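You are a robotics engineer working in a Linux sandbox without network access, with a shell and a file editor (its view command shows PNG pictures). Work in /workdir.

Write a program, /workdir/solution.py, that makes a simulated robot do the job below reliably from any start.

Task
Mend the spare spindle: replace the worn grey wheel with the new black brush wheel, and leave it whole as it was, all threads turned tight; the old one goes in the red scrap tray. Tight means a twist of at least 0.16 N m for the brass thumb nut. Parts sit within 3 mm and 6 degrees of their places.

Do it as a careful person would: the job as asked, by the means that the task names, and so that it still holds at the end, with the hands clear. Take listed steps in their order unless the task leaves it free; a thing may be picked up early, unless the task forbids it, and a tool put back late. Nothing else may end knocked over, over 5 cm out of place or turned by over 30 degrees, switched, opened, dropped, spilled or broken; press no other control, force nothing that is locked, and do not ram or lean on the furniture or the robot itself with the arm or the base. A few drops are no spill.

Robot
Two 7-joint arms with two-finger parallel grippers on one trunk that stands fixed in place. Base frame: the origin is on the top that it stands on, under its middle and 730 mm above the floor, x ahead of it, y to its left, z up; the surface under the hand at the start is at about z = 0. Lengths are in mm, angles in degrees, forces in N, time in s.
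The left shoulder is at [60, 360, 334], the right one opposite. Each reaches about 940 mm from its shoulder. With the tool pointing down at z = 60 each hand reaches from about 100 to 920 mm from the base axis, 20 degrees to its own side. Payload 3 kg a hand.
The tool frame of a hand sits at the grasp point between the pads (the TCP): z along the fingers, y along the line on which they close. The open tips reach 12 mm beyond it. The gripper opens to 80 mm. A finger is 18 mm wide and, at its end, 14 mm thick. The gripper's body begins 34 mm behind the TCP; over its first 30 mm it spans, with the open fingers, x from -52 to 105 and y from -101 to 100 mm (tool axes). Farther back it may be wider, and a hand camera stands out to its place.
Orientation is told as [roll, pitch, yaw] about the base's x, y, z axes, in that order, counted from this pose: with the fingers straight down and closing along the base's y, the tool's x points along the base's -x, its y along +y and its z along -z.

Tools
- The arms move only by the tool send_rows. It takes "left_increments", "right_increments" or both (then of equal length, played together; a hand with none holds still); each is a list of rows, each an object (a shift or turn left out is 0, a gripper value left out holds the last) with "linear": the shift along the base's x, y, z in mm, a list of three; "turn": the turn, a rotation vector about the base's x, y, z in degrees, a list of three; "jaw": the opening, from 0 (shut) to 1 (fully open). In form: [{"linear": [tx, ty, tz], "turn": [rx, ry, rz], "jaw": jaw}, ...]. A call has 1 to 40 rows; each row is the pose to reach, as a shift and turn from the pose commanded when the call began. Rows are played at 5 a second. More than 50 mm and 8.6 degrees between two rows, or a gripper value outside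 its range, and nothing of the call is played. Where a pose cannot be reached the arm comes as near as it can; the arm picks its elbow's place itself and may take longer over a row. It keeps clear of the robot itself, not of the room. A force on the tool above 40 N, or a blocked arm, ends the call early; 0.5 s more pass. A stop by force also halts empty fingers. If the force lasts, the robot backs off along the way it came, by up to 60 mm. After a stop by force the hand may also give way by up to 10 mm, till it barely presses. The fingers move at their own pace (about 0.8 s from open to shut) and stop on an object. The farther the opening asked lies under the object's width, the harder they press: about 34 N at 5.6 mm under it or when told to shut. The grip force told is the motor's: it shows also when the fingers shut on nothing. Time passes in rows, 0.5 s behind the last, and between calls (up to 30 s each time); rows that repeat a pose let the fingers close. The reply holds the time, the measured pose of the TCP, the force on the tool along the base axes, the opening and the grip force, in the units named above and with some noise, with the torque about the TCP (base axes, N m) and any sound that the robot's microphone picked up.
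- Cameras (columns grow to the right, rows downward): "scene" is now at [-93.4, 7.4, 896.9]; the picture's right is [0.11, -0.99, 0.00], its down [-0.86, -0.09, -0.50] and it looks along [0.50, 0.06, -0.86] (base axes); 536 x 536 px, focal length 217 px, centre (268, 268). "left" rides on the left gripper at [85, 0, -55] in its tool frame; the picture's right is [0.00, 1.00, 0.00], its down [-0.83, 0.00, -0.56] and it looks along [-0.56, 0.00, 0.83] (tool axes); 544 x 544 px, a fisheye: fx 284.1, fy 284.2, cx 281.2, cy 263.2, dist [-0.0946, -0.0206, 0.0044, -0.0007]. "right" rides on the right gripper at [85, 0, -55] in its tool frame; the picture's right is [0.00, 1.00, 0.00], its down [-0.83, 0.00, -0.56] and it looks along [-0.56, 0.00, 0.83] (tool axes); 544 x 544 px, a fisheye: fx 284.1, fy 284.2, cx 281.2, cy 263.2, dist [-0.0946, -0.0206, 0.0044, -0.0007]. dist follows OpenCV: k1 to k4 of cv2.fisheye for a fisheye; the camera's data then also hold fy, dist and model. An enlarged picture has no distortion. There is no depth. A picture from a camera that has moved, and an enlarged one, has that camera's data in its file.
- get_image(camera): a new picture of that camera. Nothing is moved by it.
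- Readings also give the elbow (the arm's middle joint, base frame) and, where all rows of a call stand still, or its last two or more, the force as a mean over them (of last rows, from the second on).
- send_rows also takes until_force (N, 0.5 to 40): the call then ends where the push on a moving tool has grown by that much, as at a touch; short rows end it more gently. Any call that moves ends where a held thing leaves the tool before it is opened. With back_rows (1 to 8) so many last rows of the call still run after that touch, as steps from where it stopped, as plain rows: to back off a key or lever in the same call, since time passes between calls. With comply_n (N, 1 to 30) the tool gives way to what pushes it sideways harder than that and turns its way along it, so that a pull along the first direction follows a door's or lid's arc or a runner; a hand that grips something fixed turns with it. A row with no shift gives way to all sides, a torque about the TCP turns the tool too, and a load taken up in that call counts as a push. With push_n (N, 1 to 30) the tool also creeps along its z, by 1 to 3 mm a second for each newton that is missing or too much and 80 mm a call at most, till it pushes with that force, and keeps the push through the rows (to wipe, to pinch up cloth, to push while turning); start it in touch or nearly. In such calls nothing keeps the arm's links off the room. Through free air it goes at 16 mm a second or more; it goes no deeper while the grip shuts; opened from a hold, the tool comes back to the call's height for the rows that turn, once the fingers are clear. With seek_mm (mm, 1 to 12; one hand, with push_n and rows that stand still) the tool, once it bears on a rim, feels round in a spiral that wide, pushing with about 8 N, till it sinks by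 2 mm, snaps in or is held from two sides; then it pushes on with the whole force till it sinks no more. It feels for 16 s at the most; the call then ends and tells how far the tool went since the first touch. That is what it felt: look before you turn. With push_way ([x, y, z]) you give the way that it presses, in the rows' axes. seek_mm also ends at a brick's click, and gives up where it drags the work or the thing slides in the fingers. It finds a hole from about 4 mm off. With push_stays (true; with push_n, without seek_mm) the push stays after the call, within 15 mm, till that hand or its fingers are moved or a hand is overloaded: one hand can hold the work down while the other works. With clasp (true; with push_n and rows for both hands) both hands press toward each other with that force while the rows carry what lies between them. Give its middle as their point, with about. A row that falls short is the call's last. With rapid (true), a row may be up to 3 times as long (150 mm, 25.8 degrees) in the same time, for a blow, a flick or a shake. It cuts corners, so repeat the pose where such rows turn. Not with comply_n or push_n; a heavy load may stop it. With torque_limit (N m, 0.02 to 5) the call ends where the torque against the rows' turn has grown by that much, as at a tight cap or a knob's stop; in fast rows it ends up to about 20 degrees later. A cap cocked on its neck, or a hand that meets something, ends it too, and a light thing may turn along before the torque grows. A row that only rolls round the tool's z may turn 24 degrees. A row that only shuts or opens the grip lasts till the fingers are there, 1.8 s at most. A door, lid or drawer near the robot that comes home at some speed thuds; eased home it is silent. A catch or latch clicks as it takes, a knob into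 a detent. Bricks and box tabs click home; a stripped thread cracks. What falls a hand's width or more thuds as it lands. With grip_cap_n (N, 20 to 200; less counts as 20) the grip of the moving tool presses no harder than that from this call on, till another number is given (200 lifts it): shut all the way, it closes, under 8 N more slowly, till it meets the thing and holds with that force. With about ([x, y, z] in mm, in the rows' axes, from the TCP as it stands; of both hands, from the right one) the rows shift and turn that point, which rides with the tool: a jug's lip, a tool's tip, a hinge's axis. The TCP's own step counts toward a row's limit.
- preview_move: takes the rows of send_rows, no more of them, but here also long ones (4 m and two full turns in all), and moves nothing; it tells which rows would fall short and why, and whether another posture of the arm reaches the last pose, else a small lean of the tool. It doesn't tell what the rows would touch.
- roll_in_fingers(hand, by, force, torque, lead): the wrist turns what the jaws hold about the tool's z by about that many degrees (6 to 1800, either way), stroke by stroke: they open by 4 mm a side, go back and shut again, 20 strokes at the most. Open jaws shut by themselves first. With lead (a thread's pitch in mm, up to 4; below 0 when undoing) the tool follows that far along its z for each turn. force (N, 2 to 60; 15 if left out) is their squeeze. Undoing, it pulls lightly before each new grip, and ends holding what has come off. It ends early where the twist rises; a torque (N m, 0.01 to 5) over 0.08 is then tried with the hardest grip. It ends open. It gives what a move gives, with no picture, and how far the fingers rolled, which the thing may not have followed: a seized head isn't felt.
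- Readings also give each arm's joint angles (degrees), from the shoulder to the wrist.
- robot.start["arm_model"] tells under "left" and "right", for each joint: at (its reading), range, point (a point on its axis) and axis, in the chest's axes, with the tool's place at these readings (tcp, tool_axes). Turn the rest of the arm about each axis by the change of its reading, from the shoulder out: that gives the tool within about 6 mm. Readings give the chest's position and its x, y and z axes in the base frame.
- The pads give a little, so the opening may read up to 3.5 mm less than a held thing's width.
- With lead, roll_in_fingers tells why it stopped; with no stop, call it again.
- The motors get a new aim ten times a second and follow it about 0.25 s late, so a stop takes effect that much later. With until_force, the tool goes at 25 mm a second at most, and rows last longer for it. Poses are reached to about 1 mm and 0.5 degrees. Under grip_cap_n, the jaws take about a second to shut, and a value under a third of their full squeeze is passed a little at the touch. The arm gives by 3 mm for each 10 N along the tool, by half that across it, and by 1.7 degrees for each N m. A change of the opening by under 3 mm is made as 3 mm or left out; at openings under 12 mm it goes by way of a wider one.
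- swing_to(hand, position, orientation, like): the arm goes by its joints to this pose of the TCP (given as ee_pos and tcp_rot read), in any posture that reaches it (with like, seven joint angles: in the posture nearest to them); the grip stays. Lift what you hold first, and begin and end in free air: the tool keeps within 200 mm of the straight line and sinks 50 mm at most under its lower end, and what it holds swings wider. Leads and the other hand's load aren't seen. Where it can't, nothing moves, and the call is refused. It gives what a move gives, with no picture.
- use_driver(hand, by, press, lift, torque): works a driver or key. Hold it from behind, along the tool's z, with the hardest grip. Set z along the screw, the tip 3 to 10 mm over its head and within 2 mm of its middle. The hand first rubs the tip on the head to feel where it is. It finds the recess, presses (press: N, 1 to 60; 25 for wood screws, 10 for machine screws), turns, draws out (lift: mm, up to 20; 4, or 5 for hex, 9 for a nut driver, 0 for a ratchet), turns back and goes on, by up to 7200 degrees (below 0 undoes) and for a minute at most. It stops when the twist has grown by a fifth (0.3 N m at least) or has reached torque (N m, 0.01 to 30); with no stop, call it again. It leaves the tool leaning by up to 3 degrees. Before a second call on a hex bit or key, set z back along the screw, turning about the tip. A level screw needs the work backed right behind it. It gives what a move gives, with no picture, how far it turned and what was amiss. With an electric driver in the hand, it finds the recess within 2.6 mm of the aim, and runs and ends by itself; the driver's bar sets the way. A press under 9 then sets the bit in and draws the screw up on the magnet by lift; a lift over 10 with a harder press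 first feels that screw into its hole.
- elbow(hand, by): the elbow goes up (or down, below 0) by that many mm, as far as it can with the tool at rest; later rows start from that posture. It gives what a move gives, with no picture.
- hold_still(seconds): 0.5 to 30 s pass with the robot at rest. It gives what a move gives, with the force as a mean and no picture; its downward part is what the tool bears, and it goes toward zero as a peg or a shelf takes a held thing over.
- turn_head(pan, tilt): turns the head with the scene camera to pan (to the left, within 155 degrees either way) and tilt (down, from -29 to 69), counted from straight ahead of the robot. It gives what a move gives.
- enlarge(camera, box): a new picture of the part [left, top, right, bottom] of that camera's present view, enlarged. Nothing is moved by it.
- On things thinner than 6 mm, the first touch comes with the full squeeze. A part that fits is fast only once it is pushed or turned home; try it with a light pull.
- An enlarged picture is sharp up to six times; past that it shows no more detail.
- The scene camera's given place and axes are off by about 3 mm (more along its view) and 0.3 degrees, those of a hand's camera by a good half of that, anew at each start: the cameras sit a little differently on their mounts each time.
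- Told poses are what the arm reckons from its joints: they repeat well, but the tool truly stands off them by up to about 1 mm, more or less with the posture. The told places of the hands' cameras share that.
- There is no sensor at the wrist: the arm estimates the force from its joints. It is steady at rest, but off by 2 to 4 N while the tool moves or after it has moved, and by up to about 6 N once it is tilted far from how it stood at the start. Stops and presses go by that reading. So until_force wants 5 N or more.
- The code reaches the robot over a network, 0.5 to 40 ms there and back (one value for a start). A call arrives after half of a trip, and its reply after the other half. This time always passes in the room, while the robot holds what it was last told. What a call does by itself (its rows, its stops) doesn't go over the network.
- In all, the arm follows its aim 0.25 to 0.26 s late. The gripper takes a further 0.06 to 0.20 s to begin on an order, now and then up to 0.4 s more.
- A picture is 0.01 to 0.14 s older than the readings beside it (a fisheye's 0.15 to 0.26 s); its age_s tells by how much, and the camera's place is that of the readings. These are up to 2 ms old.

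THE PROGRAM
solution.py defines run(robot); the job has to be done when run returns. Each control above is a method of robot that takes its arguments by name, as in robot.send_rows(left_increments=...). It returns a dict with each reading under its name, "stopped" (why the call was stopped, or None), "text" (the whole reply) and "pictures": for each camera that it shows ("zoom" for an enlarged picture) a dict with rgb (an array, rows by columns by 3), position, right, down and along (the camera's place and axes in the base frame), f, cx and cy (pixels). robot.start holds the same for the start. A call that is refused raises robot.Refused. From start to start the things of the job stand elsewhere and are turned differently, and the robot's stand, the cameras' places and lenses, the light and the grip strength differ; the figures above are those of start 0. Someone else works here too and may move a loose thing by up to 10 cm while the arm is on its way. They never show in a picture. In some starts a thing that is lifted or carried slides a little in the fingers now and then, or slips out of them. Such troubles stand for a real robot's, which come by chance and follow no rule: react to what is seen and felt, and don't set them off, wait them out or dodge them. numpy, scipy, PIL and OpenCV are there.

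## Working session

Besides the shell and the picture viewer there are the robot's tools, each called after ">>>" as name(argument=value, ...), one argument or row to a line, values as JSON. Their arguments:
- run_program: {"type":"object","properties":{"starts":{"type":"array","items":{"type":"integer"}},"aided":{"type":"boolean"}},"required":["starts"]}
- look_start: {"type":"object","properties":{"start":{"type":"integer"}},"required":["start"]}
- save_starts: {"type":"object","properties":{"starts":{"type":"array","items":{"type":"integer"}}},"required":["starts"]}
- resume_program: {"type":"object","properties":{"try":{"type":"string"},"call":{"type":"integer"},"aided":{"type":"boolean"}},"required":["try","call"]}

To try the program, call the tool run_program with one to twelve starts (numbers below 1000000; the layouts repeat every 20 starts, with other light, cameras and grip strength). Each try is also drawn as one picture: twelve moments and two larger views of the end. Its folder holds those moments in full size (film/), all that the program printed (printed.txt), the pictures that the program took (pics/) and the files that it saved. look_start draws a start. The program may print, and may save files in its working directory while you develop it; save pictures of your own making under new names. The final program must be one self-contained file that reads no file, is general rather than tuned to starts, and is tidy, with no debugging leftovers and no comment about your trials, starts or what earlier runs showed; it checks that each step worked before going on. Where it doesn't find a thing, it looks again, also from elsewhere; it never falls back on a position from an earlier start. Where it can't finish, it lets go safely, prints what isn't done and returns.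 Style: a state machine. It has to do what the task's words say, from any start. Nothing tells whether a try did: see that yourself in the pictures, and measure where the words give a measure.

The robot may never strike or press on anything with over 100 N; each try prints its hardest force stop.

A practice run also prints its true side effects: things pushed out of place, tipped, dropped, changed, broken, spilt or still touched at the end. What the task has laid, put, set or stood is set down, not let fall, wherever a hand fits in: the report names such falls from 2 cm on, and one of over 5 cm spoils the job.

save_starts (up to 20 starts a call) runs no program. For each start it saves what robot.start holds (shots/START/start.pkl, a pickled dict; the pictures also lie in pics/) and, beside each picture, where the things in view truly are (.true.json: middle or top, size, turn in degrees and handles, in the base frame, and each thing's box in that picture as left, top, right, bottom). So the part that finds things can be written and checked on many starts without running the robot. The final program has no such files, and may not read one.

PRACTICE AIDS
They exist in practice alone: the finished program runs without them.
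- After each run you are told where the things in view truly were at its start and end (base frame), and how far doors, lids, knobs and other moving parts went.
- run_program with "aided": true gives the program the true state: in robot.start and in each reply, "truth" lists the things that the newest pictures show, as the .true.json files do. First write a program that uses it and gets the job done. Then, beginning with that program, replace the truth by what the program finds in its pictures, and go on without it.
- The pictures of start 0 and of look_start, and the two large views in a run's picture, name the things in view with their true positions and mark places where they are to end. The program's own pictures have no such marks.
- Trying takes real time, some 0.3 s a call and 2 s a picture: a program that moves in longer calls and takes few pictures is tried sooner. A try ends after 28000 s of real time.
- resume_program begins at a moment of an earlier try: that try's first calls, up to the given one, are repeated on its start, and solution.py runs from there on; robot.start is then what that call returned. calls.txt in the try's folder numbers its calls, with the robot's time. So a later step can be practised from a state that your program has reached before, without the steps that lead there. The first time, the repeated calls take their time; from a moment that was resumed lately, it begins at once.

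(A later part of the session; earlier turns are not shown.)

```bash
cd /workdir && cat src/b_vision.py
```

```text
# ---------------------------------------------------------------------------- seeing

class View:
    """A picture and the camera that took it."""

    def __init__(self, picture, shift=0.0):
        self.picture = picture
        self.rgb = picture['rgb'].astype(np.float32)
        self.position = np.array(picture['position']) + shift
        self.axes = np.array([picture['right'], picture['down'], picture['along']])

    def pixels(self, points):
        """Columns and rows at which points show."""
        picture = self.picture
        x, y, z = np.moveaxis((points - self.position) @ self.axes.T, -1, 0)
        if picture.get('model') == 'fisheye':
            aside = np.hypot(x, y) + 1e-9
            angle = np.arctan2(aside, z)
            scale = angle * np.polyval([*picture['dist'][::-1], 1.0], np.minimum(angle, 1.3) ** 2) / aside
        else:
            scale = 1.0 / np.maximum(z, 1e-3)
        return np.stack([picture['cx'] + picture['f'] * x * scale,
                         picture['cy'] + picture.get('fy', picture['f']) * y * scale], -1)

    def grain(self, point):
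        """How many mm of a level plane one pixel covers there."""
        corners = self.pixels(point + np.array([[0.0, 0.0, 0.0], [1.0, 0.0, 0.0], [0.0, 1.0, 0.0]]))
        return abs(np.linalg.det(corners[1:] - corners[0]) + 1e-9) ** -0.5

    def sample(self, image, points):
        """The values of an image of this view at a table of points; 0 where they are out of view."""
        where = np.clip(self.pixels(points) - 0.5, -9.0, 9999.0).astype(np.float32)
        return cv2.remap(image, where, None, cv2.INTER_LINEAR)

    def box_round(self, centre, half):
        """The square of this picture that shows a level square round a point."""
        corners = self.pixels(centre + half * np.array([[1, 1, 0], [1, -1, 0], [-1, 1, 0], [-1, -1, 0]]))
        size = min(self.rgb.shape[:2])
        side = float(np.clip(np.ptp(corners, axis=0).max(), size / 6, size * 0.7))
        left, top = np.clip(self.pixels(centre) - side / 2, 0, size - side - 1)
        return [int(left), int(top), int(left + side), int(top + side)]


class Plan:
    """A level square as a view shows it, drawn to scale: rows along x, columns along y."""

    def __init__(self, view, centre, half, finest):
        grain = view.grain(centre)
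        self.step = max(finest, min(0.8 * grain, 4.0 * finest))
        ticks = np.arange(-int(half / self.step), int(half / self.step) + 1) * self.step
        self.points = centre + at(np.stack(np.meshgrid(ticks, ticks, indexing='ij'), -1), 0.0)
        smooth = cv2.GaussianBlur(view.rgb, (0, 0), max(0.5, 0.45 * self.step / grain))
        self.logs = np.log(view.sample(smooth, self.points) + 3.0)
        self.seen = view.sample(np.ones(smooth.shape[:2], np.float32), self.points) > 0.99
        self._tones = None

    @property
    def tones(self):
        """Colours against the table's, which takes out the light and the camera's cast."""
        if self._tones is None:
            red, green, blue = np.moveaxis(cv2.GaussianBlur(self.logs, (0, 0), 0.8), -1, 0)
            tones = np.stack([red - green, blue - green, green], -1)
            hues = tones[self.seen & (green > 3.3)][:, :2]
            if len(hues) < 100:
                raise Trouble('the place is out of view')
            table = np.median(hues[hues[:, 0] <= np.quantile(hues[:, 0], 0.25)], 0)
            for _ in range(4):
                near = length((hues - table) / TABLE.spread[:2]) < 1.0
                table = hues[near].mean(0) if near.any() else table
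            tones[..., :2] -= table
            weight = self.seen * np.exp(-0.5 * length(tones[..., :2] / TABLE.spread[:2]) ** 4) + 1e-6
            reach = int(110.0 / self.step) | 1
            tones[..., 2] -= cv2.blur(weight * green, (reach, reach)) / cv2.blur(weight, (reach, reach))
            self._tones = tones
        return self._tones

    def like(self, colour):
        """From 0 to 1: how like this colour each point is."""
        return self.seen * np.exp(-0.35 * length((self.tones - colour.mean) / colour.spread) ** 2)

    def table(self):
        return np.clip((self.like(TABLE) - 0.3) / 0.35, 0.0, 1.0).astype(np.float32)

    def _polar(self, radius):
        ticks = np.arange(-int(radius / self.step) - 3, int(radius / self.step) + 4) * self.step
        offsets = ticks[:, None] + 1j * ticks[None, :]
        return np.abs(offsets), np.angle(offsets)

    def zone(self, values, inner, outer):
        """The mean of the values in a ring round each point."""
        distance, _ = self._polar(outer)
        ring = (distance >= inner) & (distance <= outer)
        return signal.fftconvolve(values, ring / ring.sum(), 'same')

    def rings(self, radii):
        """From 0 to 1 for each radius: how much of such a circle round each point is an edge."""
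        along_x, along_y = (ndimage.gaussian_filter(self.logs, (1, 1, 0), order) for order in ((1, 0, 0), (0, 1, 0)))
        slope = along_x + 1j * along_y
        edges = (slope ** 2).sum(-1) / ((np.abs(slope) ** 2).sum(-1) + 0.03 ** 2)
        edges *= ndimage.binary_erosion(self.seen, iterations=3)
        for radius in radii:
            distance, angle = self._polar(radius)
            ring = np.exp(-0.5 * ((distance - radius) / (0.7 * self.step)) ** 2)
            yield signal.fftconvolve(edges, ring * np.exp(-2j * angle) / ring.sum(), 'same').real

    def best(self, scores, centre, reach):
        """The highest score within reach of the centre, and its point."""
        scores = np.where(length(self.points[..., :2] - centre[:2]) <= reach, scores, -np.inf)
        index = np.unravel_index(scores.argmax(), scores.shape)
        return scores[index], self.points[index]


def spot_part(view, part, centre, reach, allowed=None):
    """Seeks a part with its top at the centre's height, by outline and colours: score and place."""
    plan = Plan(view, centre, reach + part.radius + 25.0, 0.7)
    outline, bore = plan.rings((part.hub, BORE_RADIUS))
    marks = [0.6 * outline + 0.4 * bore, plan.zone(plan.like(part.hub_colour), BORE_RADIUS + 2.0, part.hub - 2.0)]
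    if part.disc_colour:
        marks.append(plan.zone(plan.like(part.disc_colour), part.hub + 8.0, DISC_RADIUS - 7.0))
    else:
        marks.append(0.25 + plan.zone(plan.table(), part.hub + 8.0, part.hub + 16.0))
    scores = np.prod(np.clip(marks, 0.0, 1.0), 0) ** (1 / 3) * np.clip(marks[0] / 0.45, 0.0, 1.0)
    return plan.best(scores if allowed is None else scores * allowed(plan.points), centre, reach)


def spot_spindle(view, centre, reach, allowed):
    """Seeks the nut on top of the mop: score and place."""
    nut = Plan(view, at(centre, NUT_TOP_Z), reach + 60.0, 1.5)
    mop = Plan(view, at(centre, Bench().top_of(MOP) - DISC_DEPTH), reach + 60.0, nut.step)
    marks = [next(nut.rings((NUT.hub,))), nut.zone(nut.like(BRASS), BORE_RADIUS + 2.0, NUT.hub - 2.0),
             next(mop.rings((DISC_RADIUS,))), mop.zone(mop.like(CALICO), 36.0, DISC_RADIUS - 3.0)]
    return nut.best(np.prod(np.clip(marks, 0.0, 1.0), 0) ** 0.25 * allowed(nut.points), centre, reach)


def spot_tray(view, centre, reach):
    """Seeks the red square, of which a part may be hidden: score, place and yaw."""
    plan = Plan(view, centre, reach + 130.0, 2.5)
    red = np.clip((plan.tones[..., 0] - 0.35) / 0.2, 0.0, 1.0) * (plan.tones[..., 1] > -0.15)
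    evidence = red * plan.seen - plan.table()
    ticks = np.arange(-int(145.0 / plan.step), int(145.0 / plan.step) + 1) * plan.step
    offsets = at(np.stack(np.meshgrid(ticks, ticks, indexing='ij'), -1), 0.0)
    found = []
    for yaw in np.arange(-45.0, 45.0, 5.0):
        out = np.maximum(np.abs(offsets @ heading(yaw)), np.abs(offsets @ heading(yaw + 90.0))) - TRAY_HALF
        inside, outside = (out < 0.0) & (out > -20.0), (out > 6.0) & (out < 22.0)
        marks = [signal.fftconvolve(evidence, band / band.sum(), 'same') for band in (inside, outside)]
        found.append((*plan.best(np.sqrt(np.maximum(marks[0], 0.0) * np.maximum(-marks[1], 0.0)), centre, reach), yaw))
    return max(found, key=lambda entry: entry[0])


def spot_table(view):
    """The table's far, left and right edges, and the leaflet's foot and yaw (None if it is not seen)."""
    plan = Plan(view, np.array([400.0, -100.0, 0.0]), 850.0, 5.0)
    table = plan.table()
    pieces, _ = ndimage.label(ndimage.binary_opening(table > 0.5, iterations=2))
    sizes = np.bincount(pieces.ravel())
    top = plan.points[(sizes[pieces] > 0.25 * sizes[1:].max()) & (pieces > 0)]
    ahead = top[top[:, 0] > 250.0]
    edges = np.quantile(ahead[:, 0], 0.998), np.quantile(ahead[:, 1], 0.998), np.quantile(ahead[:, 1], 0.002)

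    def table_at(feet, yaw, spots):
        """How much table shows at spots given as (back from the foot, across, up)."""
        points = at(feet, 0.0)[:, None] + np.array(spots) @ np.array([heading(yaw), heading(yaw + 90.0), UP])
        behind = view.position + (points - view.position) * view.position[2] / (view.position[2] - points[..., 2:])
        cells = (behind - plan.points[0, 0]) / plan.step
        return cv2.remap(table, cells[..., 1::-1].astype(np.float32), None, cv2.INTER_LINEAR).mean(1)

    slant, across = LEAFLET_SLANT / LEAFLET_HEIGHT, np.linspace(-1.0, 1.0, 15) * (LEAFLET_HALF - 8.0)
    face = [(slant * up, side, up) for up in (6.0, 15.0) for side in across]
    face += [(slant * up, side, up) for up in (30.0, 50.0, 70.0, 90.0) for side in across[[0, -1]]]
    front = [(back, side, 0.0) for back in (-7.0, -16.0) for side in across]
    flanks = [(slant * up, way * (LEAFLET_HALF + out), up) for up in (0.0, 15.0, 30.0, 50.0) for way in (-1, 1)
              for out in (8.0, 20.0)]
    feet = np.stack([a.ravel() for a in np.meshgrid(np.arange(250.0, edges[0] - 80.0, 5.0),
                                                    np.arange(edges[2], edges[1], 8.0))], 1)
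    best = (0.45, None, 0.0)
    for yaw in np.arange(-45.0, 46.0, 3.0):
        scores = (table_at(feet, yaw, front) + table_at(feet, yaw, flanks)) / 2 - 1.5 * table_at(feet, yaw, face)
        best = max(best, (scores.max(), feet[scores.argmax()], yaw), key=lambda entry: entry[0])
    return edges, best[1:]


def gauge_top(view, part, guess, reach, rises=(0.0,)):
    """Measures the middle of a part's top from the edges of hub and bore: (share of edge found, point).

    It lies within reach of the guess, and is sought at these heights over it. Its distance from the camera comes
    from its size.
    """
    def at_rise(rise):
        centre = guess + rise * UP
        plan = Plan(view, centre, reach + part.hub + 4.0, 0.4)
        return plan.best(sum(plan.rings((part.hub, BORE_RADIUS))), centre, reach)

    top = max(map(at_rise, rises), key=lambda entry: entry[0])[1]
    logs = np.log(cv2.GaussianBlur(view.rgb, (0, 0), 0.8) + 12.0)
    spokes = np.tile(heading(np.arange(0.0, 360.0, 4.0)), (2, 1))
    radii = np.repeat([part.hub, BORE_RADIUS], len(spokes) // 2)
    slack = max(0.12, 0.5 * view.grain(top)) + 0.2 * (part is NUT) * (radii == part.hub)
    for window in (1.5, 0.8):
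        steps = np.linspace(-window, window, 31)
        points = top + (radii[:, None] + steps)[..., None] * spokes[:, None]
        contrast = length(np.gradient(ndimage.gaussian_filter1d(view.sample(logs, points), 1.0, axis=1), axis=1))
        peak = contrast.argmax(1)
        clear = (peak > 0) & (peak < len(steps) - 1) & (contrast.max(1) > 0.04 * window / 15 / view.grain(top) / 3)
        rays = points[np.arange(len(peak)), peak] - view.position

        def misfit(middle):
            edge = view.position + rays * (middle[2] - view.position[2]) / rays[:, 2:]
            return ((length(edge - middle) - radii) / slack)[clear]

        if clear.sum() < 20:
            return 0.0, top
        top = optimize.least_squares(misfit, top, loss='cauchy').x
    return np.sum(np.abs(misfit(top)) < 1.5) / len(radii), top


def along_ray(view, point, z):
    """The point at height z that shows where this one does."""
    return view.position + (point - view.position) * (z - view.position[2]) / (point[2] - view.position[2])


def sight_axis(sightings):
    """From the nut's top as seen in several poses: where its axis is, and how the camera is off on its mount.

    A sighting is a view, the tool's axes and the point seen. All lines of sight have to meet at the nut's height.
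    """
    def misfit(unknown):
        gaps = []
        for view, tool, point in sightings:
            shift = tool @ unknown[2:]
            gaps += [*(along_ray(view, point, NUT_TOP_Z - shift[2]) + shift)[:2] - unknown[:2],
                     0.3 * (point[2] + shift[2] - NUT_TOP_Z)]
        return gaps

    unknown = optimize.least_squares(misfit, np.r_[sightings[0][2][:2], 0.0, 0.0, 0.0]).x
    return unknown[:2], unknown[2:]
```

```bash
cd /workdir && cat src/c_plan.py
```

```text
# ---------------------------------------------------------------------------- the arms' reach

class Arm:
    """Kinematics of one arm, for many postures at once."""

    HAND = np.array(            # balls in the tool frame: x, y, z, radius
        [[0, y, 0, 15] for y in (-36, 36)] + [[0, y, -62, 34] for y in (-72, -36, 0, 36, 72)]
        + [[-38, 0, -60, 24], [94, 0, -64, 24], [58, 0, -80, 18]]
        + [[0, 0, z, 48] for z in (-125, -170, -215, -260)], float)
    LINKS = [(3, 4, 0.0, 70), (3, 4, 0.25, 65), (3, 4, 0.5, 65), (3, 4, 0.75, 65), (3, 4, 1.0, 62),
             (4, 6, 0.5, 55)]   # balls between two joints: from, to, share of the way, radius
    WRIST_BULGE = 60.0
    REST = np.array([0.0, -48.0, 0.0, 108.0, 0.0, 105.0, 0.0])

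    def __init__(self, model, chest):
        self.zero = np.array(model['at'])
        self.low, self.high = np.array(model['range']).T
        self.points = np.array(model['point']) + chest
        self.axes = np.array(model['axis']) / length(model['axis'])[:, None]
        self.tcp = np.array(model['tcp']) + chest
        self.tool = np.array(model['tool_axes']).T
        self.shoulder = self.points[0, :2]
        self.radii = np.r_[self.HAND[:, 3], [link[3] for link in self.LINKS], 55, 55]

    def forward(self, joints):
        """TCP, tool axes, and a point and the axis of each joint."""
        turn, shift = np.tile(np.eye(3), (len(joints), 1, 1)), np.zeros((len(joints), 3))
        points, axes = [], []
        for point, axis, angle in zip(self.points, self.axes, (joints - self.zero).T):
            points.append(turn @ point + shift)
            axes.append(turn @ axis)
            turn = turn @ Rotation.from_rotvec(angle[:, None] * axis, degrees=True).as_matrix()
            shift = points[-1] - turn @ point
        return turn @ self.tcp + shift, turn @ self.tool, np.stack(points, 1), np.stack(axes, 1)

    def solve(self, joints, position, tool, rounds, stiff=None):
        """The nearest joint angles for these poses, and by how many mm they miss them."""
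        lever = 300.0
        for left in range(rounds, -1, -1):
            tcp, now, points, axes = self.forward(joints)
            error = np.hstack([(position - tcp) / lever, np.radians(turn_between(now, tool))])
            if left == 0:
                return joints, lever * length(error)
            effect = np.concatenate([np.cross(axes, tcp[:, None] - points) / lever, axes], 2)
            if stiff is not None:
                effect[:, stiff] = 0.0
            normal = np.swapaxes(effect, 1, 2) @ effect + 2e-3 * np.eye(6)
            step = np.degrees(effect @ np.linalg.solve(normal, error[..., None]))[..., 0]
            joints = joints + step / np.maximum(1.0, np.abs(step).max(1, keepdims=True) / 25.0)

    def postures(self, position, tool, swivel):
        """Elbow-up joint angles for these poses, with the upper arm rolled by swivel."""
        joints = np.tile([0.0, 10.0, 0.0, 125.0, 0.0, 55.0, 0.0], (len(position), 1))
        joints[:, 2] = swivel
        wrist = (position - 150.0 * tool[..., 2])[:, :2] - self.shoulder
        joints[:, 0] = np.degrees(np.arctan2(wrist[:, 1], wrist[:, 0])) * np.sign(self.axes[0, 2]) - swivel
        _, now, _, axes = self.forward(joints)
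        side = np.einsum('ij,ij->i', np.cross(now[..., 1], tool[..., 1]), axes[:, 6])
        joints[:, 6] = np.degrees(np.arctan2(side, np.einsum('ij,ij->i', now[..., 1], tool[..., 1])))
        joints, _ = self.solve(joints, position, tool, 16, stiff=2)
        middle = (self.low + self.high) / 2
        return middle + wrapped(joints - middle)

    def balls(self, joints):
        """Centres of the balls that wrap the hand, the wrist and the forearm."""
        tcp, tool, points, axes = self.forward(joints)
        hand = tcp[:, None] + np.einsum('nij,kj->nki', tool, self.HAND[:, :3])
        links = [points[:, a] + share * (points[:, b] - points[:, a]) for a, b, share, _ in self.LINKS]
        links += [points[:, 5] + way * self.WRIST_BULGE * axes[:, 5] for way in (-1, 1)]
        return np.concatenate([hand, np.stack(links, 1)], 1)

    def margin(self, joints):
        return np.minimum(joints - self.low, self.high - joints).min(-1)


def off_post(points, xy, radius, top, bottom=0.0):
    """Distance from an upright cylinder."""
    return beyond(length(points[..., :2] - xy) - radius, np.maximum(points[..., 2] - top, bottom - points[..., 2]))


def off_box(points, xy, yaw, half, top):
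    """Distance from a box that stands on the table."""
    offset = points - at(xy, 0.0)
    return beyond(beyond(np.abs(offset @ heading(yaw)) - half[0], np.abs(offset @ heading(yaw + 90.0)) - half[1]),
                  points[..., 2] - top)


def beyond(one, other):
    """Distance from a corner, given the distances beyond its two faces."""
    return np.hypot(np.maximum(one, 0), np.maximum(other, 0)) + np.minimum(np.maximum(one, other), 0)


@dataclass
class Bench:
    """What is known to be where."""
    spindle: np.ndarray = None
    tray: np.ndarray = None
    tray_yaw: float = 0.0
    leaflet: np.ndarray = None          # middle of its front foot
    leaflet_yaw: float = 0.0            # from its front to its back
    far_edge: float = None
    left_edge: float = None
    right_edge: float = None
    stack: list = field(default_factory=lambda: list(AS_FOUND))
    loose: dict = field(default_factory=dict)       # part: the middle of its top
    taken: list = field(default_factory=list)       # places where something unknown was felt
    kept: list = field(default_factory=list)        # places that a hand will need

    mapped = property(lambda self: self.spindle is not None)

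    def top_of(self, part):
        """Height of a part's top when it sits on the spindle."""
        if part is NUT:
            return NUT_TOP_Z
        order = AS_FOUND if part is GREY else MENDED
        return SHOULDER_Z + sum(p.height for p in order[:order.index(part) + 1])

    def top_of_stack(self):
        return self.top_of(self.stack[-1]) if self.stack else SHOULDER_Z

    def in_tray(self, top, part):
        """Whether a part with its top there lies flat on the tray's floor."""
        offset = at(top[:2] - self.tray, 0.0)
        far = max(abs(offset @ heading(self.tray_yaw + turn)) for turn in (0.0, 90.0))
        return far < TRAY_HALF - part.radius + 4.0 and top[2] < TRAY_FLOOR + part.height + 6.0

    def under(self, part, top):
        """The part and what it lies on: the things that a hand which takes it comes near."""
        on_spindle = top[2] > self.top_of_stack() and length(top[:2] - self.spindle) < DISC_RADIUS + 10.0
        return (part,) + ('spindle',) * bool(on_spindle) + ('tray',) * bool(self.off_tray(at(top, 0.0)) < 0.0)

    def off_spindle(self, points):
        wheels = max([self.top_of(p) for p in self.stack if p.disc_colour], default=SHOULDER_Z)
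        return np.minimum.reduce([off_box(points, self.spindle, 0.0, PLATE_HALF, 20.0),
                                  off_post(points, self.spindle, DISC_RADIUS, wheels),
                                  off_post(points, self.spindle, FLANGE.hub, NUT_TOP_Z)])

    def off_tray(self, points):
        return off_box(points, self.tray, self.tray_yaw, (TRAY_HALF, TRAY_HALF), TRAY_HEIGHT)

    def off_leaflet(self, points):
        if self.leaflet is None:
            return np.full(points.shape[:-1], np.inf)
        back = heading(self.leaflet_yaw)
        box = off_box(points, self.leaflet + back[:2] * LEAFLET_DEPTH / 2, self.leaflet_yaw,
                      (LEAFLET_DEPTH / 2, LEAFLET_HALF), LEAFLET_HEIGHT)
        face = (LEAFLET_SLANT * UP - LEAFLET_HEIGHT * back) / np.hypot(LEAFLET_SLANT, LEAFLET_HEIGHT)
        return np.maximum(box, (points - at(self.leaflet, 0.0)) @ face)

    def off_room(self, points):
        """Distance from the walls, the next bench and the leaflet."""
        walls = np.minimum(self.far_edge - points[..., 0], points[..., 1] - self.right_edge) - 10.0
        return np.minimum.reduce([walls, beyond(self.left_edge - points[..., 1], points[..., 2] - LEAFLET_HEIGHT),
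                                  self.off_leaflet(points)])

    def off_things(self, points, but=()):
        """Distance from the spindle, the tray and the loose parts, but for those that are named."""
        gaps = [off_post(points, top[:2], part.radius, top[2]) for part, top in self.loose.items() if part not in but]
        gaps += [off_post(points, xy, DISC_RADIUS, TRAY_HEIGHT) for xy in self.taken]
        gaps += [off(points) for name, off in (('spindle', self.off_spindle), ('tray', self.off_tray))
                 if name not in but]
        return np.minimum.reduce(gaps + [np.full(points.shape[:-1], np.inf)])


@dataclass
class Stance:
    """A hand over the table."""
    side: str
    azimuth: float
    lean: float
    place: np.ndarray       # of the TCP, from CARRY_Z up
    joints: np.ndarray
    ease: float = 1.0


class Planner:
    """Rates moves by their ease: 0 is touching or at a joint's stop, 1 is comfortable."""

    EASY_ANGLE, EASY_GAP = 14.0, 25.0
    BEST_EASE, FAIR_EASE, LEAST_EASE = 1.6, 0.4, 0.15
    MAST = [(75.0, 0.0, 150.0), (25.0, 0.0, np.inf)]        # radius, bottom, top
    ARM_BASE = [(100.0, 0.0, 140.0), (82.0, 0.0, 460.0), (125.0, 240.0, 440.0)]

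    def __init__(self, start, bench):
        chest = np.array(start['chest position'])
        self.arms = {side: Arm(start['arm_model'][side], chest) for side in ('left', 'right')}
        self.bench = bench
        self.other_arm = {side: self.arms[other].balls(Arm.REST[None])[0]
                          for side, other in (('left', 'right'), ('right', 'left'))}

    def off_body(self, points):
        posts = [(np.zeros(2), self.MAST)] + [(arm.shoulder, self.ARM_BASE) for arm in self.arms.values()]
        return np.minimum.reduce([off_post(points, xy, radius, top, bottom)
                                  for xy, shape in posts for radius, bottom, top in shape])

    def ease(self, side, joints, but=(), load=0.0):
        """Of postures. The hand may come near the things named in but; load is the radius of what it holds."""
        arm, bench = self.arms[side], self.bench
        balls = arm.balls(joints)
        other = (cdist(balls.reshape(-1, 3), self.other_arm[side]) - arm.radii).min(1)
        gap = np.minimum.reduce([bench.off_room(balls), bench.off_things(balls, but), self.off_body(balls),
                                 other.reshape(balls.shape[:2])])
        gap = np.minimum((gap - arm.radii).min(1), bench.off_room(balls[:, :2].mean(1)) - load)
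        return np.minimum(np.minimum(arm.margin(joints) / self.EASY_ANGLE, gap / self.EASY_GAP), self.BEST_EASE)

    def trace(self, side, joints, path, but=(), load=0.0):
        """Follows poses (positions, tool axes) from these joint angles: their ease, and the last angles."""
        ease = np.inf
        for position, tool in path:
            joints, miss = self.arms[side].solve(joints, position, tool, 4)
            ease = np.minimum(ease, np.minimum(self.ease(side, joints, but, load), 2.0 - miss / 3.0))
        return ease, joints

    def swings(self, side, starts, ends, load):
        """Ease of swings that go straight by the joints. The tool must not stray far or sink."""
        starts, ends = np.broadcast_arrays(starts, ends)
        joints = (starts[:, None] + np.linspace(0.0, 1.0, 20)[:, None] * (ends - starts)[:, None]).reshape(-1, 7)
        tcp = self.arms[side].forward(joints)[0].reshape(len(starts), -1, 3)
        stray = length(tcp - np.linspace(tcp[:, 0], tcp[:, -1], tcp.shape[1], axis=1)).max(1)
        sink = np.minimum(tcp[:, 0, 2], tcp[:, -1, 2]) - tcp[..., 2].min(1)
        ease = self.ease(side, joints, load=load).reshape(len(starts), -1).min(1)
        return np.where((stray < 175.0) & (sink < 38.0) & (tcp[..., 2].min(1) > SWING_Z - 38.0), ease, -np.inf)

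    def route(self, side, start, goal, load=0.0):
        """Postures to swing through, the goal last, so that the arm clears the room. None if there are none."""
        need = min(1.0, *self.ease(side, np.array([start, goal]), load=load)) - 0.1
        if self.swings(side, start[None], goal, load)[0] > need:
            return [goal]
        dice = np.random.default_rng(0)
        vias = dice.dirichlet((1.5, 1.5, 1.0), 250) @ np.array([start, goal, Arm.REST]) + dice.normal(0.0, 12.0, (250, 7))
        vias = vias[self.ease(side, vias, load=load) > 1.0]
        first, last = self.swings(side, start, vias, load) > need, self.swings(side, vias, goal, load) > need
        way = np.abs(vias - start).max(1), np.abs(vias - goal).max(1)
        if (first & last).any():
            return [vias[np.where(first & last, way[0] + way[1], np.inf).argmin()], goal]
        pairs = np.array(list(itertools.product(vias[first][:15], vias[last][:15]))).reshape(-1, 2, 7)
        clear = pairs[self.swings(side, pairs[:, 0], pairs[:, 1], load) > need] if len(pairs) else []
        return [*clear[0], goal] if len(clear) else None

    def stances(self, sides, xy, z, leans, but=(), near=None, turn=0.0):
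        """Ways to come down on xy as far as z and to turn there, the best first, with their joint angles at SWING_Z.

        Of ways that are alike in ease, those with joint angles near the given ones come first. Beside a shoulder,
        the hand may come in from farther out.
        """
        azimuth, swivel = (a.ravel() for a in np.meshgrid(np.arange(-180.0, 180.0, 10.0), [-35.0, 0.0, 35.0, 70.0]))
        outward = min((xy[:2] - arm.shoulder for arm in self.arms.values()), key=length)
        asides = [np.zeros(2)]
        if length(outward) < 300.0 and 'spindle' not in but:
            asides += [60.0 * (outward / length(outward) + [ahead, 0.0]) for ahead in (0.0, 1.0)]
        found = []
        for side, lean, aside in itertools.product(sides, leans, asides):
            place, tool = grip_place(xy, azimuth, lean), tool_axes(azimuth, lean)
            low = self.arms[side].postures(at(place, z), tool, swivel)
            rise = [at(place, z)] + [at(place + share * aside, z + HOVER + share * (CARRY_Z - z - HOVER))
                                     for share in np.linspace(0.0, 1.0, 4)] + [at(place + aside, SWING_Z)]
            ease, high = self.trace(side, low, [(position, tool) for position in rise], but)
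            if turn:
                round_it = [(at(place, z), tool_axes(azimuth + a, lean)) for a in np.linspace(0.0, turn, 10)]
                ease = np.minimum(ease, self.trace(side, low, round_it, but)[0])
            cost = np.abs(swivel) / 300.0 + (length(aside) + (0.0 if near is None else length(high - near))) / 400.0
            found += [(ease[i] - cost[i], Stance(side, azimuth[i], lean, place[i] + aside, high[i], ease[i]))
                      for i in np.flatnonzero(ease > self.LEAST_EASE)]
        return [stance for _, stance in sorted(found, key=lambda entry: -entry[0])]

    def carries(self, stance, part, places, azimuths, z, but=()):
        """Ease of carrying a part from a stance to each of these places and azimuths, and of lowering it there."""
        goal, tool = grip_place(places, azimuths, stance.lean), tool_axes(azimuths, stance.lean)
        path = [(at(stance.place + share * (goal - stance.place), CARRY_Z),
                 tool_axes(stance.azimuth + share * (azimuths - stance.azimuth), stance.lean))
                for share in np.linspace(0.0, 1.0, 9)]
        start = np.tile(stance.joints, (len(goal), 1))
        ease, over = self.trace(stance.side, start, path, ('spindle', part), part.radius)
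        for heights in (np.linspace(CARRY_Z, z, 4)[1:], [SWING_Z]):
            leg = [(at(goal, height), tool) for height in heights]
            ease = np.minimum(ease, self.trace(stance.side, over, leg, (part, *but), part.radius)[0])
        return ease

    def free_places(self, part):
        """Places on the table with room for this part, and how much room they leave."""
        bench = self.bench
        x, y = np.meshgrid(np.arange(150.0, bench.far_edge, 35.0), np.arange(bench.right_edge, bench.left_edge, 35.0))
        points = at(np.stack([x.ravel(), y.ravel()], 1), 0.0)
        room = np.minimum.reduce([bench.off_room(points) - 30.0, self.off_body(points) - 30.0,
                                  bench.off_things(points, (part,))]
                                 + [length(points - at(xy, 0.0)) - 35.0 for xy in bench.kept]) - part.radius
        return points[room > 20.0, :2], room[room > 20.0]

    def parkings(self, stance, part):
        """Places and azimuths at which a held part can be set down, the best first.

        Good places are near the spindle and handy for the left arm, and the way there leads over bare table.
        """
        bench, (places, room) = self.bench, self.free_places(part)
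        way = at(np.linspace(np.broadcast_to(bench.spindle, places.shape), places, 12), 5.0)
        crossed = np.mean(bench.off_things(way, ('spindle', part)) < part.radius, 0)
        reach = length(places - self.arms['left'].shoulder)
        cost = (length(places - bench.spindle) + np.abs(reach - 480.0)) / 500.0 + crossed - np.minimum(room, 60.0) / 80.0
        index, turn = (a.ravel() for a in np.meshgrid(np.argsort(cost)[:110], np.arange(-120.0, 121.0, 30.0)))
        ease = self.carries(stance, part, places[index], stance.azimuth + turn, part.height + part.grip)
        order = np.argsort(cost[index] + np.abs(turn) / 400.0 - np.minimum(ease, 1.2))
        return [(places[index[i]], stance.azimuth + turn[i]) for i in order if ease[i] > self.LEAST_EASE]
```

```bash
cd /workdir && cat src/d_hand.py
```

```text
# ---------------------------------------------------------------------------- moving

class Link:
    """Calls the robot and keeps its newest readings."""

    def __init__(self, robot):
        self.robot, self.readings = robot, dict(robot.start)

    def call(self, name, **arguments):
        try:
            reply = getattr(self.robot, name)(**arguments)
        except self.robot.Refused as refusal:
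            raise Trouble(f'{name} was refused ({refusal})') from refusal
        self.readings.update(reply)
        return reply

    def picture(self, camera, box=None):
        if box is None:
            return self.call('get_image', camera=camera)['pictures'][camera]
        return self.call('enlarge', camera=camera, box=box)['pictures']['zoom']


class Hand:
    """One hand and its camera. Its commanded pose is a place (aim) and an azimuth, by which its attitude is turned."""

    ROW_TURN, ROW_ROLL, MOST_ROWS = 8.0, 23.0, 40
    FREE_STEP, CARRY_STEP, SLIDE_STEP, TOUCH_STEP = 40.0, 25.0, 5.0, 1.5

    def __init__(self, link, side, arm):
        self.link, self.side, self.arm = link, side, arm
        self.held = None
        self.azimuth = self.lean = 0.0
        self.take_stock()
        self.attitude = about_up(-self.azimuth) @ self.tool
        self.way_out = None             # where it has to pass CARRY_Z on its way up
        self.lens = link.robot.start['pictures'][side]
        view = View(self.lens)
        self.mount = (view.position - self.position) @ self.tool, view.axes @ self.tool
        self.camera_shift = np.zeros(3)

    def reading(self, name):
        return np.array(self.link.readings[f'{self.side}_{name}'], float)

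    position = property(lambda self: self.reading('ee_pos'))
    joints = property(lambda self: self.reading('joint angles'))
    width = property(lambda self: float(self.reading('width')))
    force = property(lambda self: self.reading('ft_force'))
    resting = property(lambda self: np.abs(self.joints - Arm.REST).max() < 25.0 and self.position[2] > 600.0)
    square = property(lambda self: np.allclose(self.attitude, tool_axes(0.0, self.lean)))
    stance = property(lambda self: Stance(self.side, self.azimuth, self.lean, self.aim[:2], self.joints))

    @property
    def tool(self):
        return Rotation.from_euler('xyz', self.reading('tcp_rot'), degrees=True).as_matrix() @ FINGERS_DOWN

    def take_stock(self):
        """Takes the measured pose as the commanded one, as the robot does after a stop."""
        self.aim, self.aim_tool = self.position, self.tool
        self.azimuth += wrapped(np.degrees(np.arctan2(self.tool[0, 1], -self.tool[1, 1])) - self.azimuth)

    def place_for(self, xy, z):
        """Where the TCP stands to hold a hub at xy."""
        return at(grip_place(xy, self.azimuth, self.lean), z)

    def grips(self, part):
        return -4.0 < self.width - 2.0 * part.hub < 2.5

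    def check_hold(self, reply):
        if self.held and ('left the tool' in (reply['stopped'] or '') or not self.grips(self.held)):
            part, self.held = self.held, None
            self.take_stock()
            raise Trouble(f'the {part.name} slipped out')

    def rows(self, poses):
        return [{'linear': (position - self.aim).tolist(),
                 'turn': turn_between(self.aim_tool, about_up(azimuth) @ self.attitude).tolist()}
                for position, azimuth in poses]

    def path(self, targets, step, turn=ROW_TURN):
        """Poses, a step apart, along straight lines through the targets (place, azimuth)."""
        poses, (position, azimuth) = [], (self.aim, self.azimuth)
        for goal, facing in targets:
            count = int(np.ceil(max(length(goal - position) / step, abs(facing - azimuth) / turn, 1e-6)))
            poses += [(position + share * (goal - position), azimuth + share * (facing - azimuth))
                      for share in np.arange(1, count + 1) / count]
            position, azimuth = goal, facing
        return poses

    def play(self, poses, jaw=None, **options):
        """Plays the poses, and tells why the robot stopped short of the last, if it did."""
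        askew = length(turn_between(self.aim_tool, about_up(self.azimuth) @ self.attitude))
        if askew > self.ROW_TURN:
            self.attitude = about_up(-self.azimuth) @ self.aim_tool
        elif askew > 0.5:
            poses = [(self.aim, self.azimuth)] + poses
        for first in range(0, len(poses), self.MOST_ROWS):
            batch = poses[first:first + self.MOST_ROWS]
            rows = [row if jaw is None else {**row, 'jaw': jaw} for row in self.rows(batch)]
            start = self.aim
            reply = self.link.call('send_rows', **{f'{self.side}_increments': rows}, **options)
            self.aim, self.azimuth = batch[-1]
            self.aim_tool = about_up(self.azimuth) @ self.attitude
            self.check_hold(reply)
            if reply['stopped']:
                if 'as far along as the tool got' in reply['stopped']:
                    way = (self.aim - start) / length(self.aim - start)
                    self.aim = start + way * ((self.position - start) @ way)
                else:
                    self.take_stock()
                return reply['stopped']
            if 'push_n' in options:
                self.aim = at(self.aim, self.position[2])
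            if length(self.position - self.aim) > 7.0 or length(turn_between(self.tool, self.aim_tool)) > 4.0:
                self.take_stock()
                raise Trouble(f'the {self.side} hand fell short of its pose')
        return None

    def travel(self, *targets, jaw=None):
        """Goes through free air, by places or by pairs of a place and an azimuth."""
        targets = [target if isinstance(target, tuple) else (target, self.azimuth) for target in targets]
        stopped = self.play(self.path(targets, self.CARRY_STEP if self.held else self.FREE_STEP), jaw)
        if stopped:
            raise Trouble(f'the {self.side} hand was stopped on its way ({stopped})')
        self.aim = self.aim + 0.3 * (self.position - self.aim)

    def rise(self, z=CARRY_Z):
        """Goes up clear of whatever it is at."""
        way = []
        if self.way_out is not None and self.aim[2] < CARRY_Z - HOVER:
            way += [at(self.aim, min(self.aim[2] + HOVER, 110.0)), at(self.way_out, CARRY_Z)]
        self.way_out = None
        last = way[-1] if way else self.aim
        if last[2] < z - 1.0:
            way.append(at(last, z))
        if way:
            self.travel(*way)

    def feel_to(self, z, force, step):
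        """Goes straight up or down, unless it meets this force. Tells whether it got there."""
        return not self.play(self.path([(at(self.aim, z), self.azimuth)], step), until_force=force)

    def slide(self, z):
        """Goes up or down along the shaft, and gives way sideways where it rubs. Tells whether it got there."""
        for _ in range(4):
            if self.feel_to(z, 14.0, self.SLIDE_STEP):
                return True
            self.play([(self.aim + at(np.clip(0.1 * self.force, -1.0, 1.0), 0.0), self.azimuth)])
        return False

    def roll(self, angle, rise=0.0, pivot=None, turn=ROW_ROLL, **options):
        """Turns the upright tool round its own axis or round an upright one at the pivot."""
        poses = self.path([(self.aim + rise * UP, self.azimuth + angle)], self.FREE_STEP, turn)
        if pivot is not None:
            arm = at(self.aim, 0.0) - at(pivot, 0.0)
            poses = [(position - arm + about_up(azimuth - self.azimuth) @ arm, azimuth) for position, azimuth in poses]
        return self.play(poses, **options)

    def set_jaw(self, jaw):
        if jaw > 0.0:
            self.held = None
        self.play([(self.aim, self.azimuth)] * 2, jaw)

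    def take(self, part):
        """Shuts the fingers, and tells whether they hold something as wide as the part."""
        self.set_jaw(0.0)
        self.held = part if self.grips(part) else None
        return self.held is part

    def can_follow(self, *targets):
        rows = self.rows(self.path(targets, 120.0, 30.0))
        return not any('fall short' in name for name in
                       self.link.call('preview_move', **{f'{self.side}_increments': rows}))

    def swing(self, joints):
        """Goes by the joints to a posture. Tells whether it got there."""
        position, tool = (value[0] for value in self.arm.forward(joints[None])[:2])
        angles = Rotation.from_matrix(tool @ FINGERS_DOWN).as_euler('xyz', degrees=True)
        reply = self.link.call('swing_to', hand=self.side, position=position.tolist(), orientation=angles.tolist(),
                               like=joints.tolist())
        self.take_stock()
        self.attitude = about_up(-self.azimuth) @ self.tool
        self.check_hold(reply)
        if reply['stopped'] or length(self.position - position) > 7.0:
            return False
        self.aim, self.aim_tool = position, tool
        return True

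    def adopt(self, stance):
        """Counts azimuth and lean as the stance does, in which the hand stands."""
        self.azimuth, self.lean, self.attitude = stance.azimuth, stance.lean, tool_axes(0.0, stance.lean)

    def look(self, centre, half=None):
        """A view with the hand's camera: the whole, or enlarged on a level square round a point."""
        self.check_hold(self.link.call('hold_still', seconds=0.5))
        right, down, along = self.mount[1] @ self.tool.T
        whole = View({**self.lens, 'position': self.position + self.tool @ self.mount[0],
                      'right': right, 'down': down, 'along': along}, self.tool @ self.camera_shift)
        return View(self.link.picture(self.side, half and whole.box_round(centre, half)), self.tool @ self.camera_shift)
```

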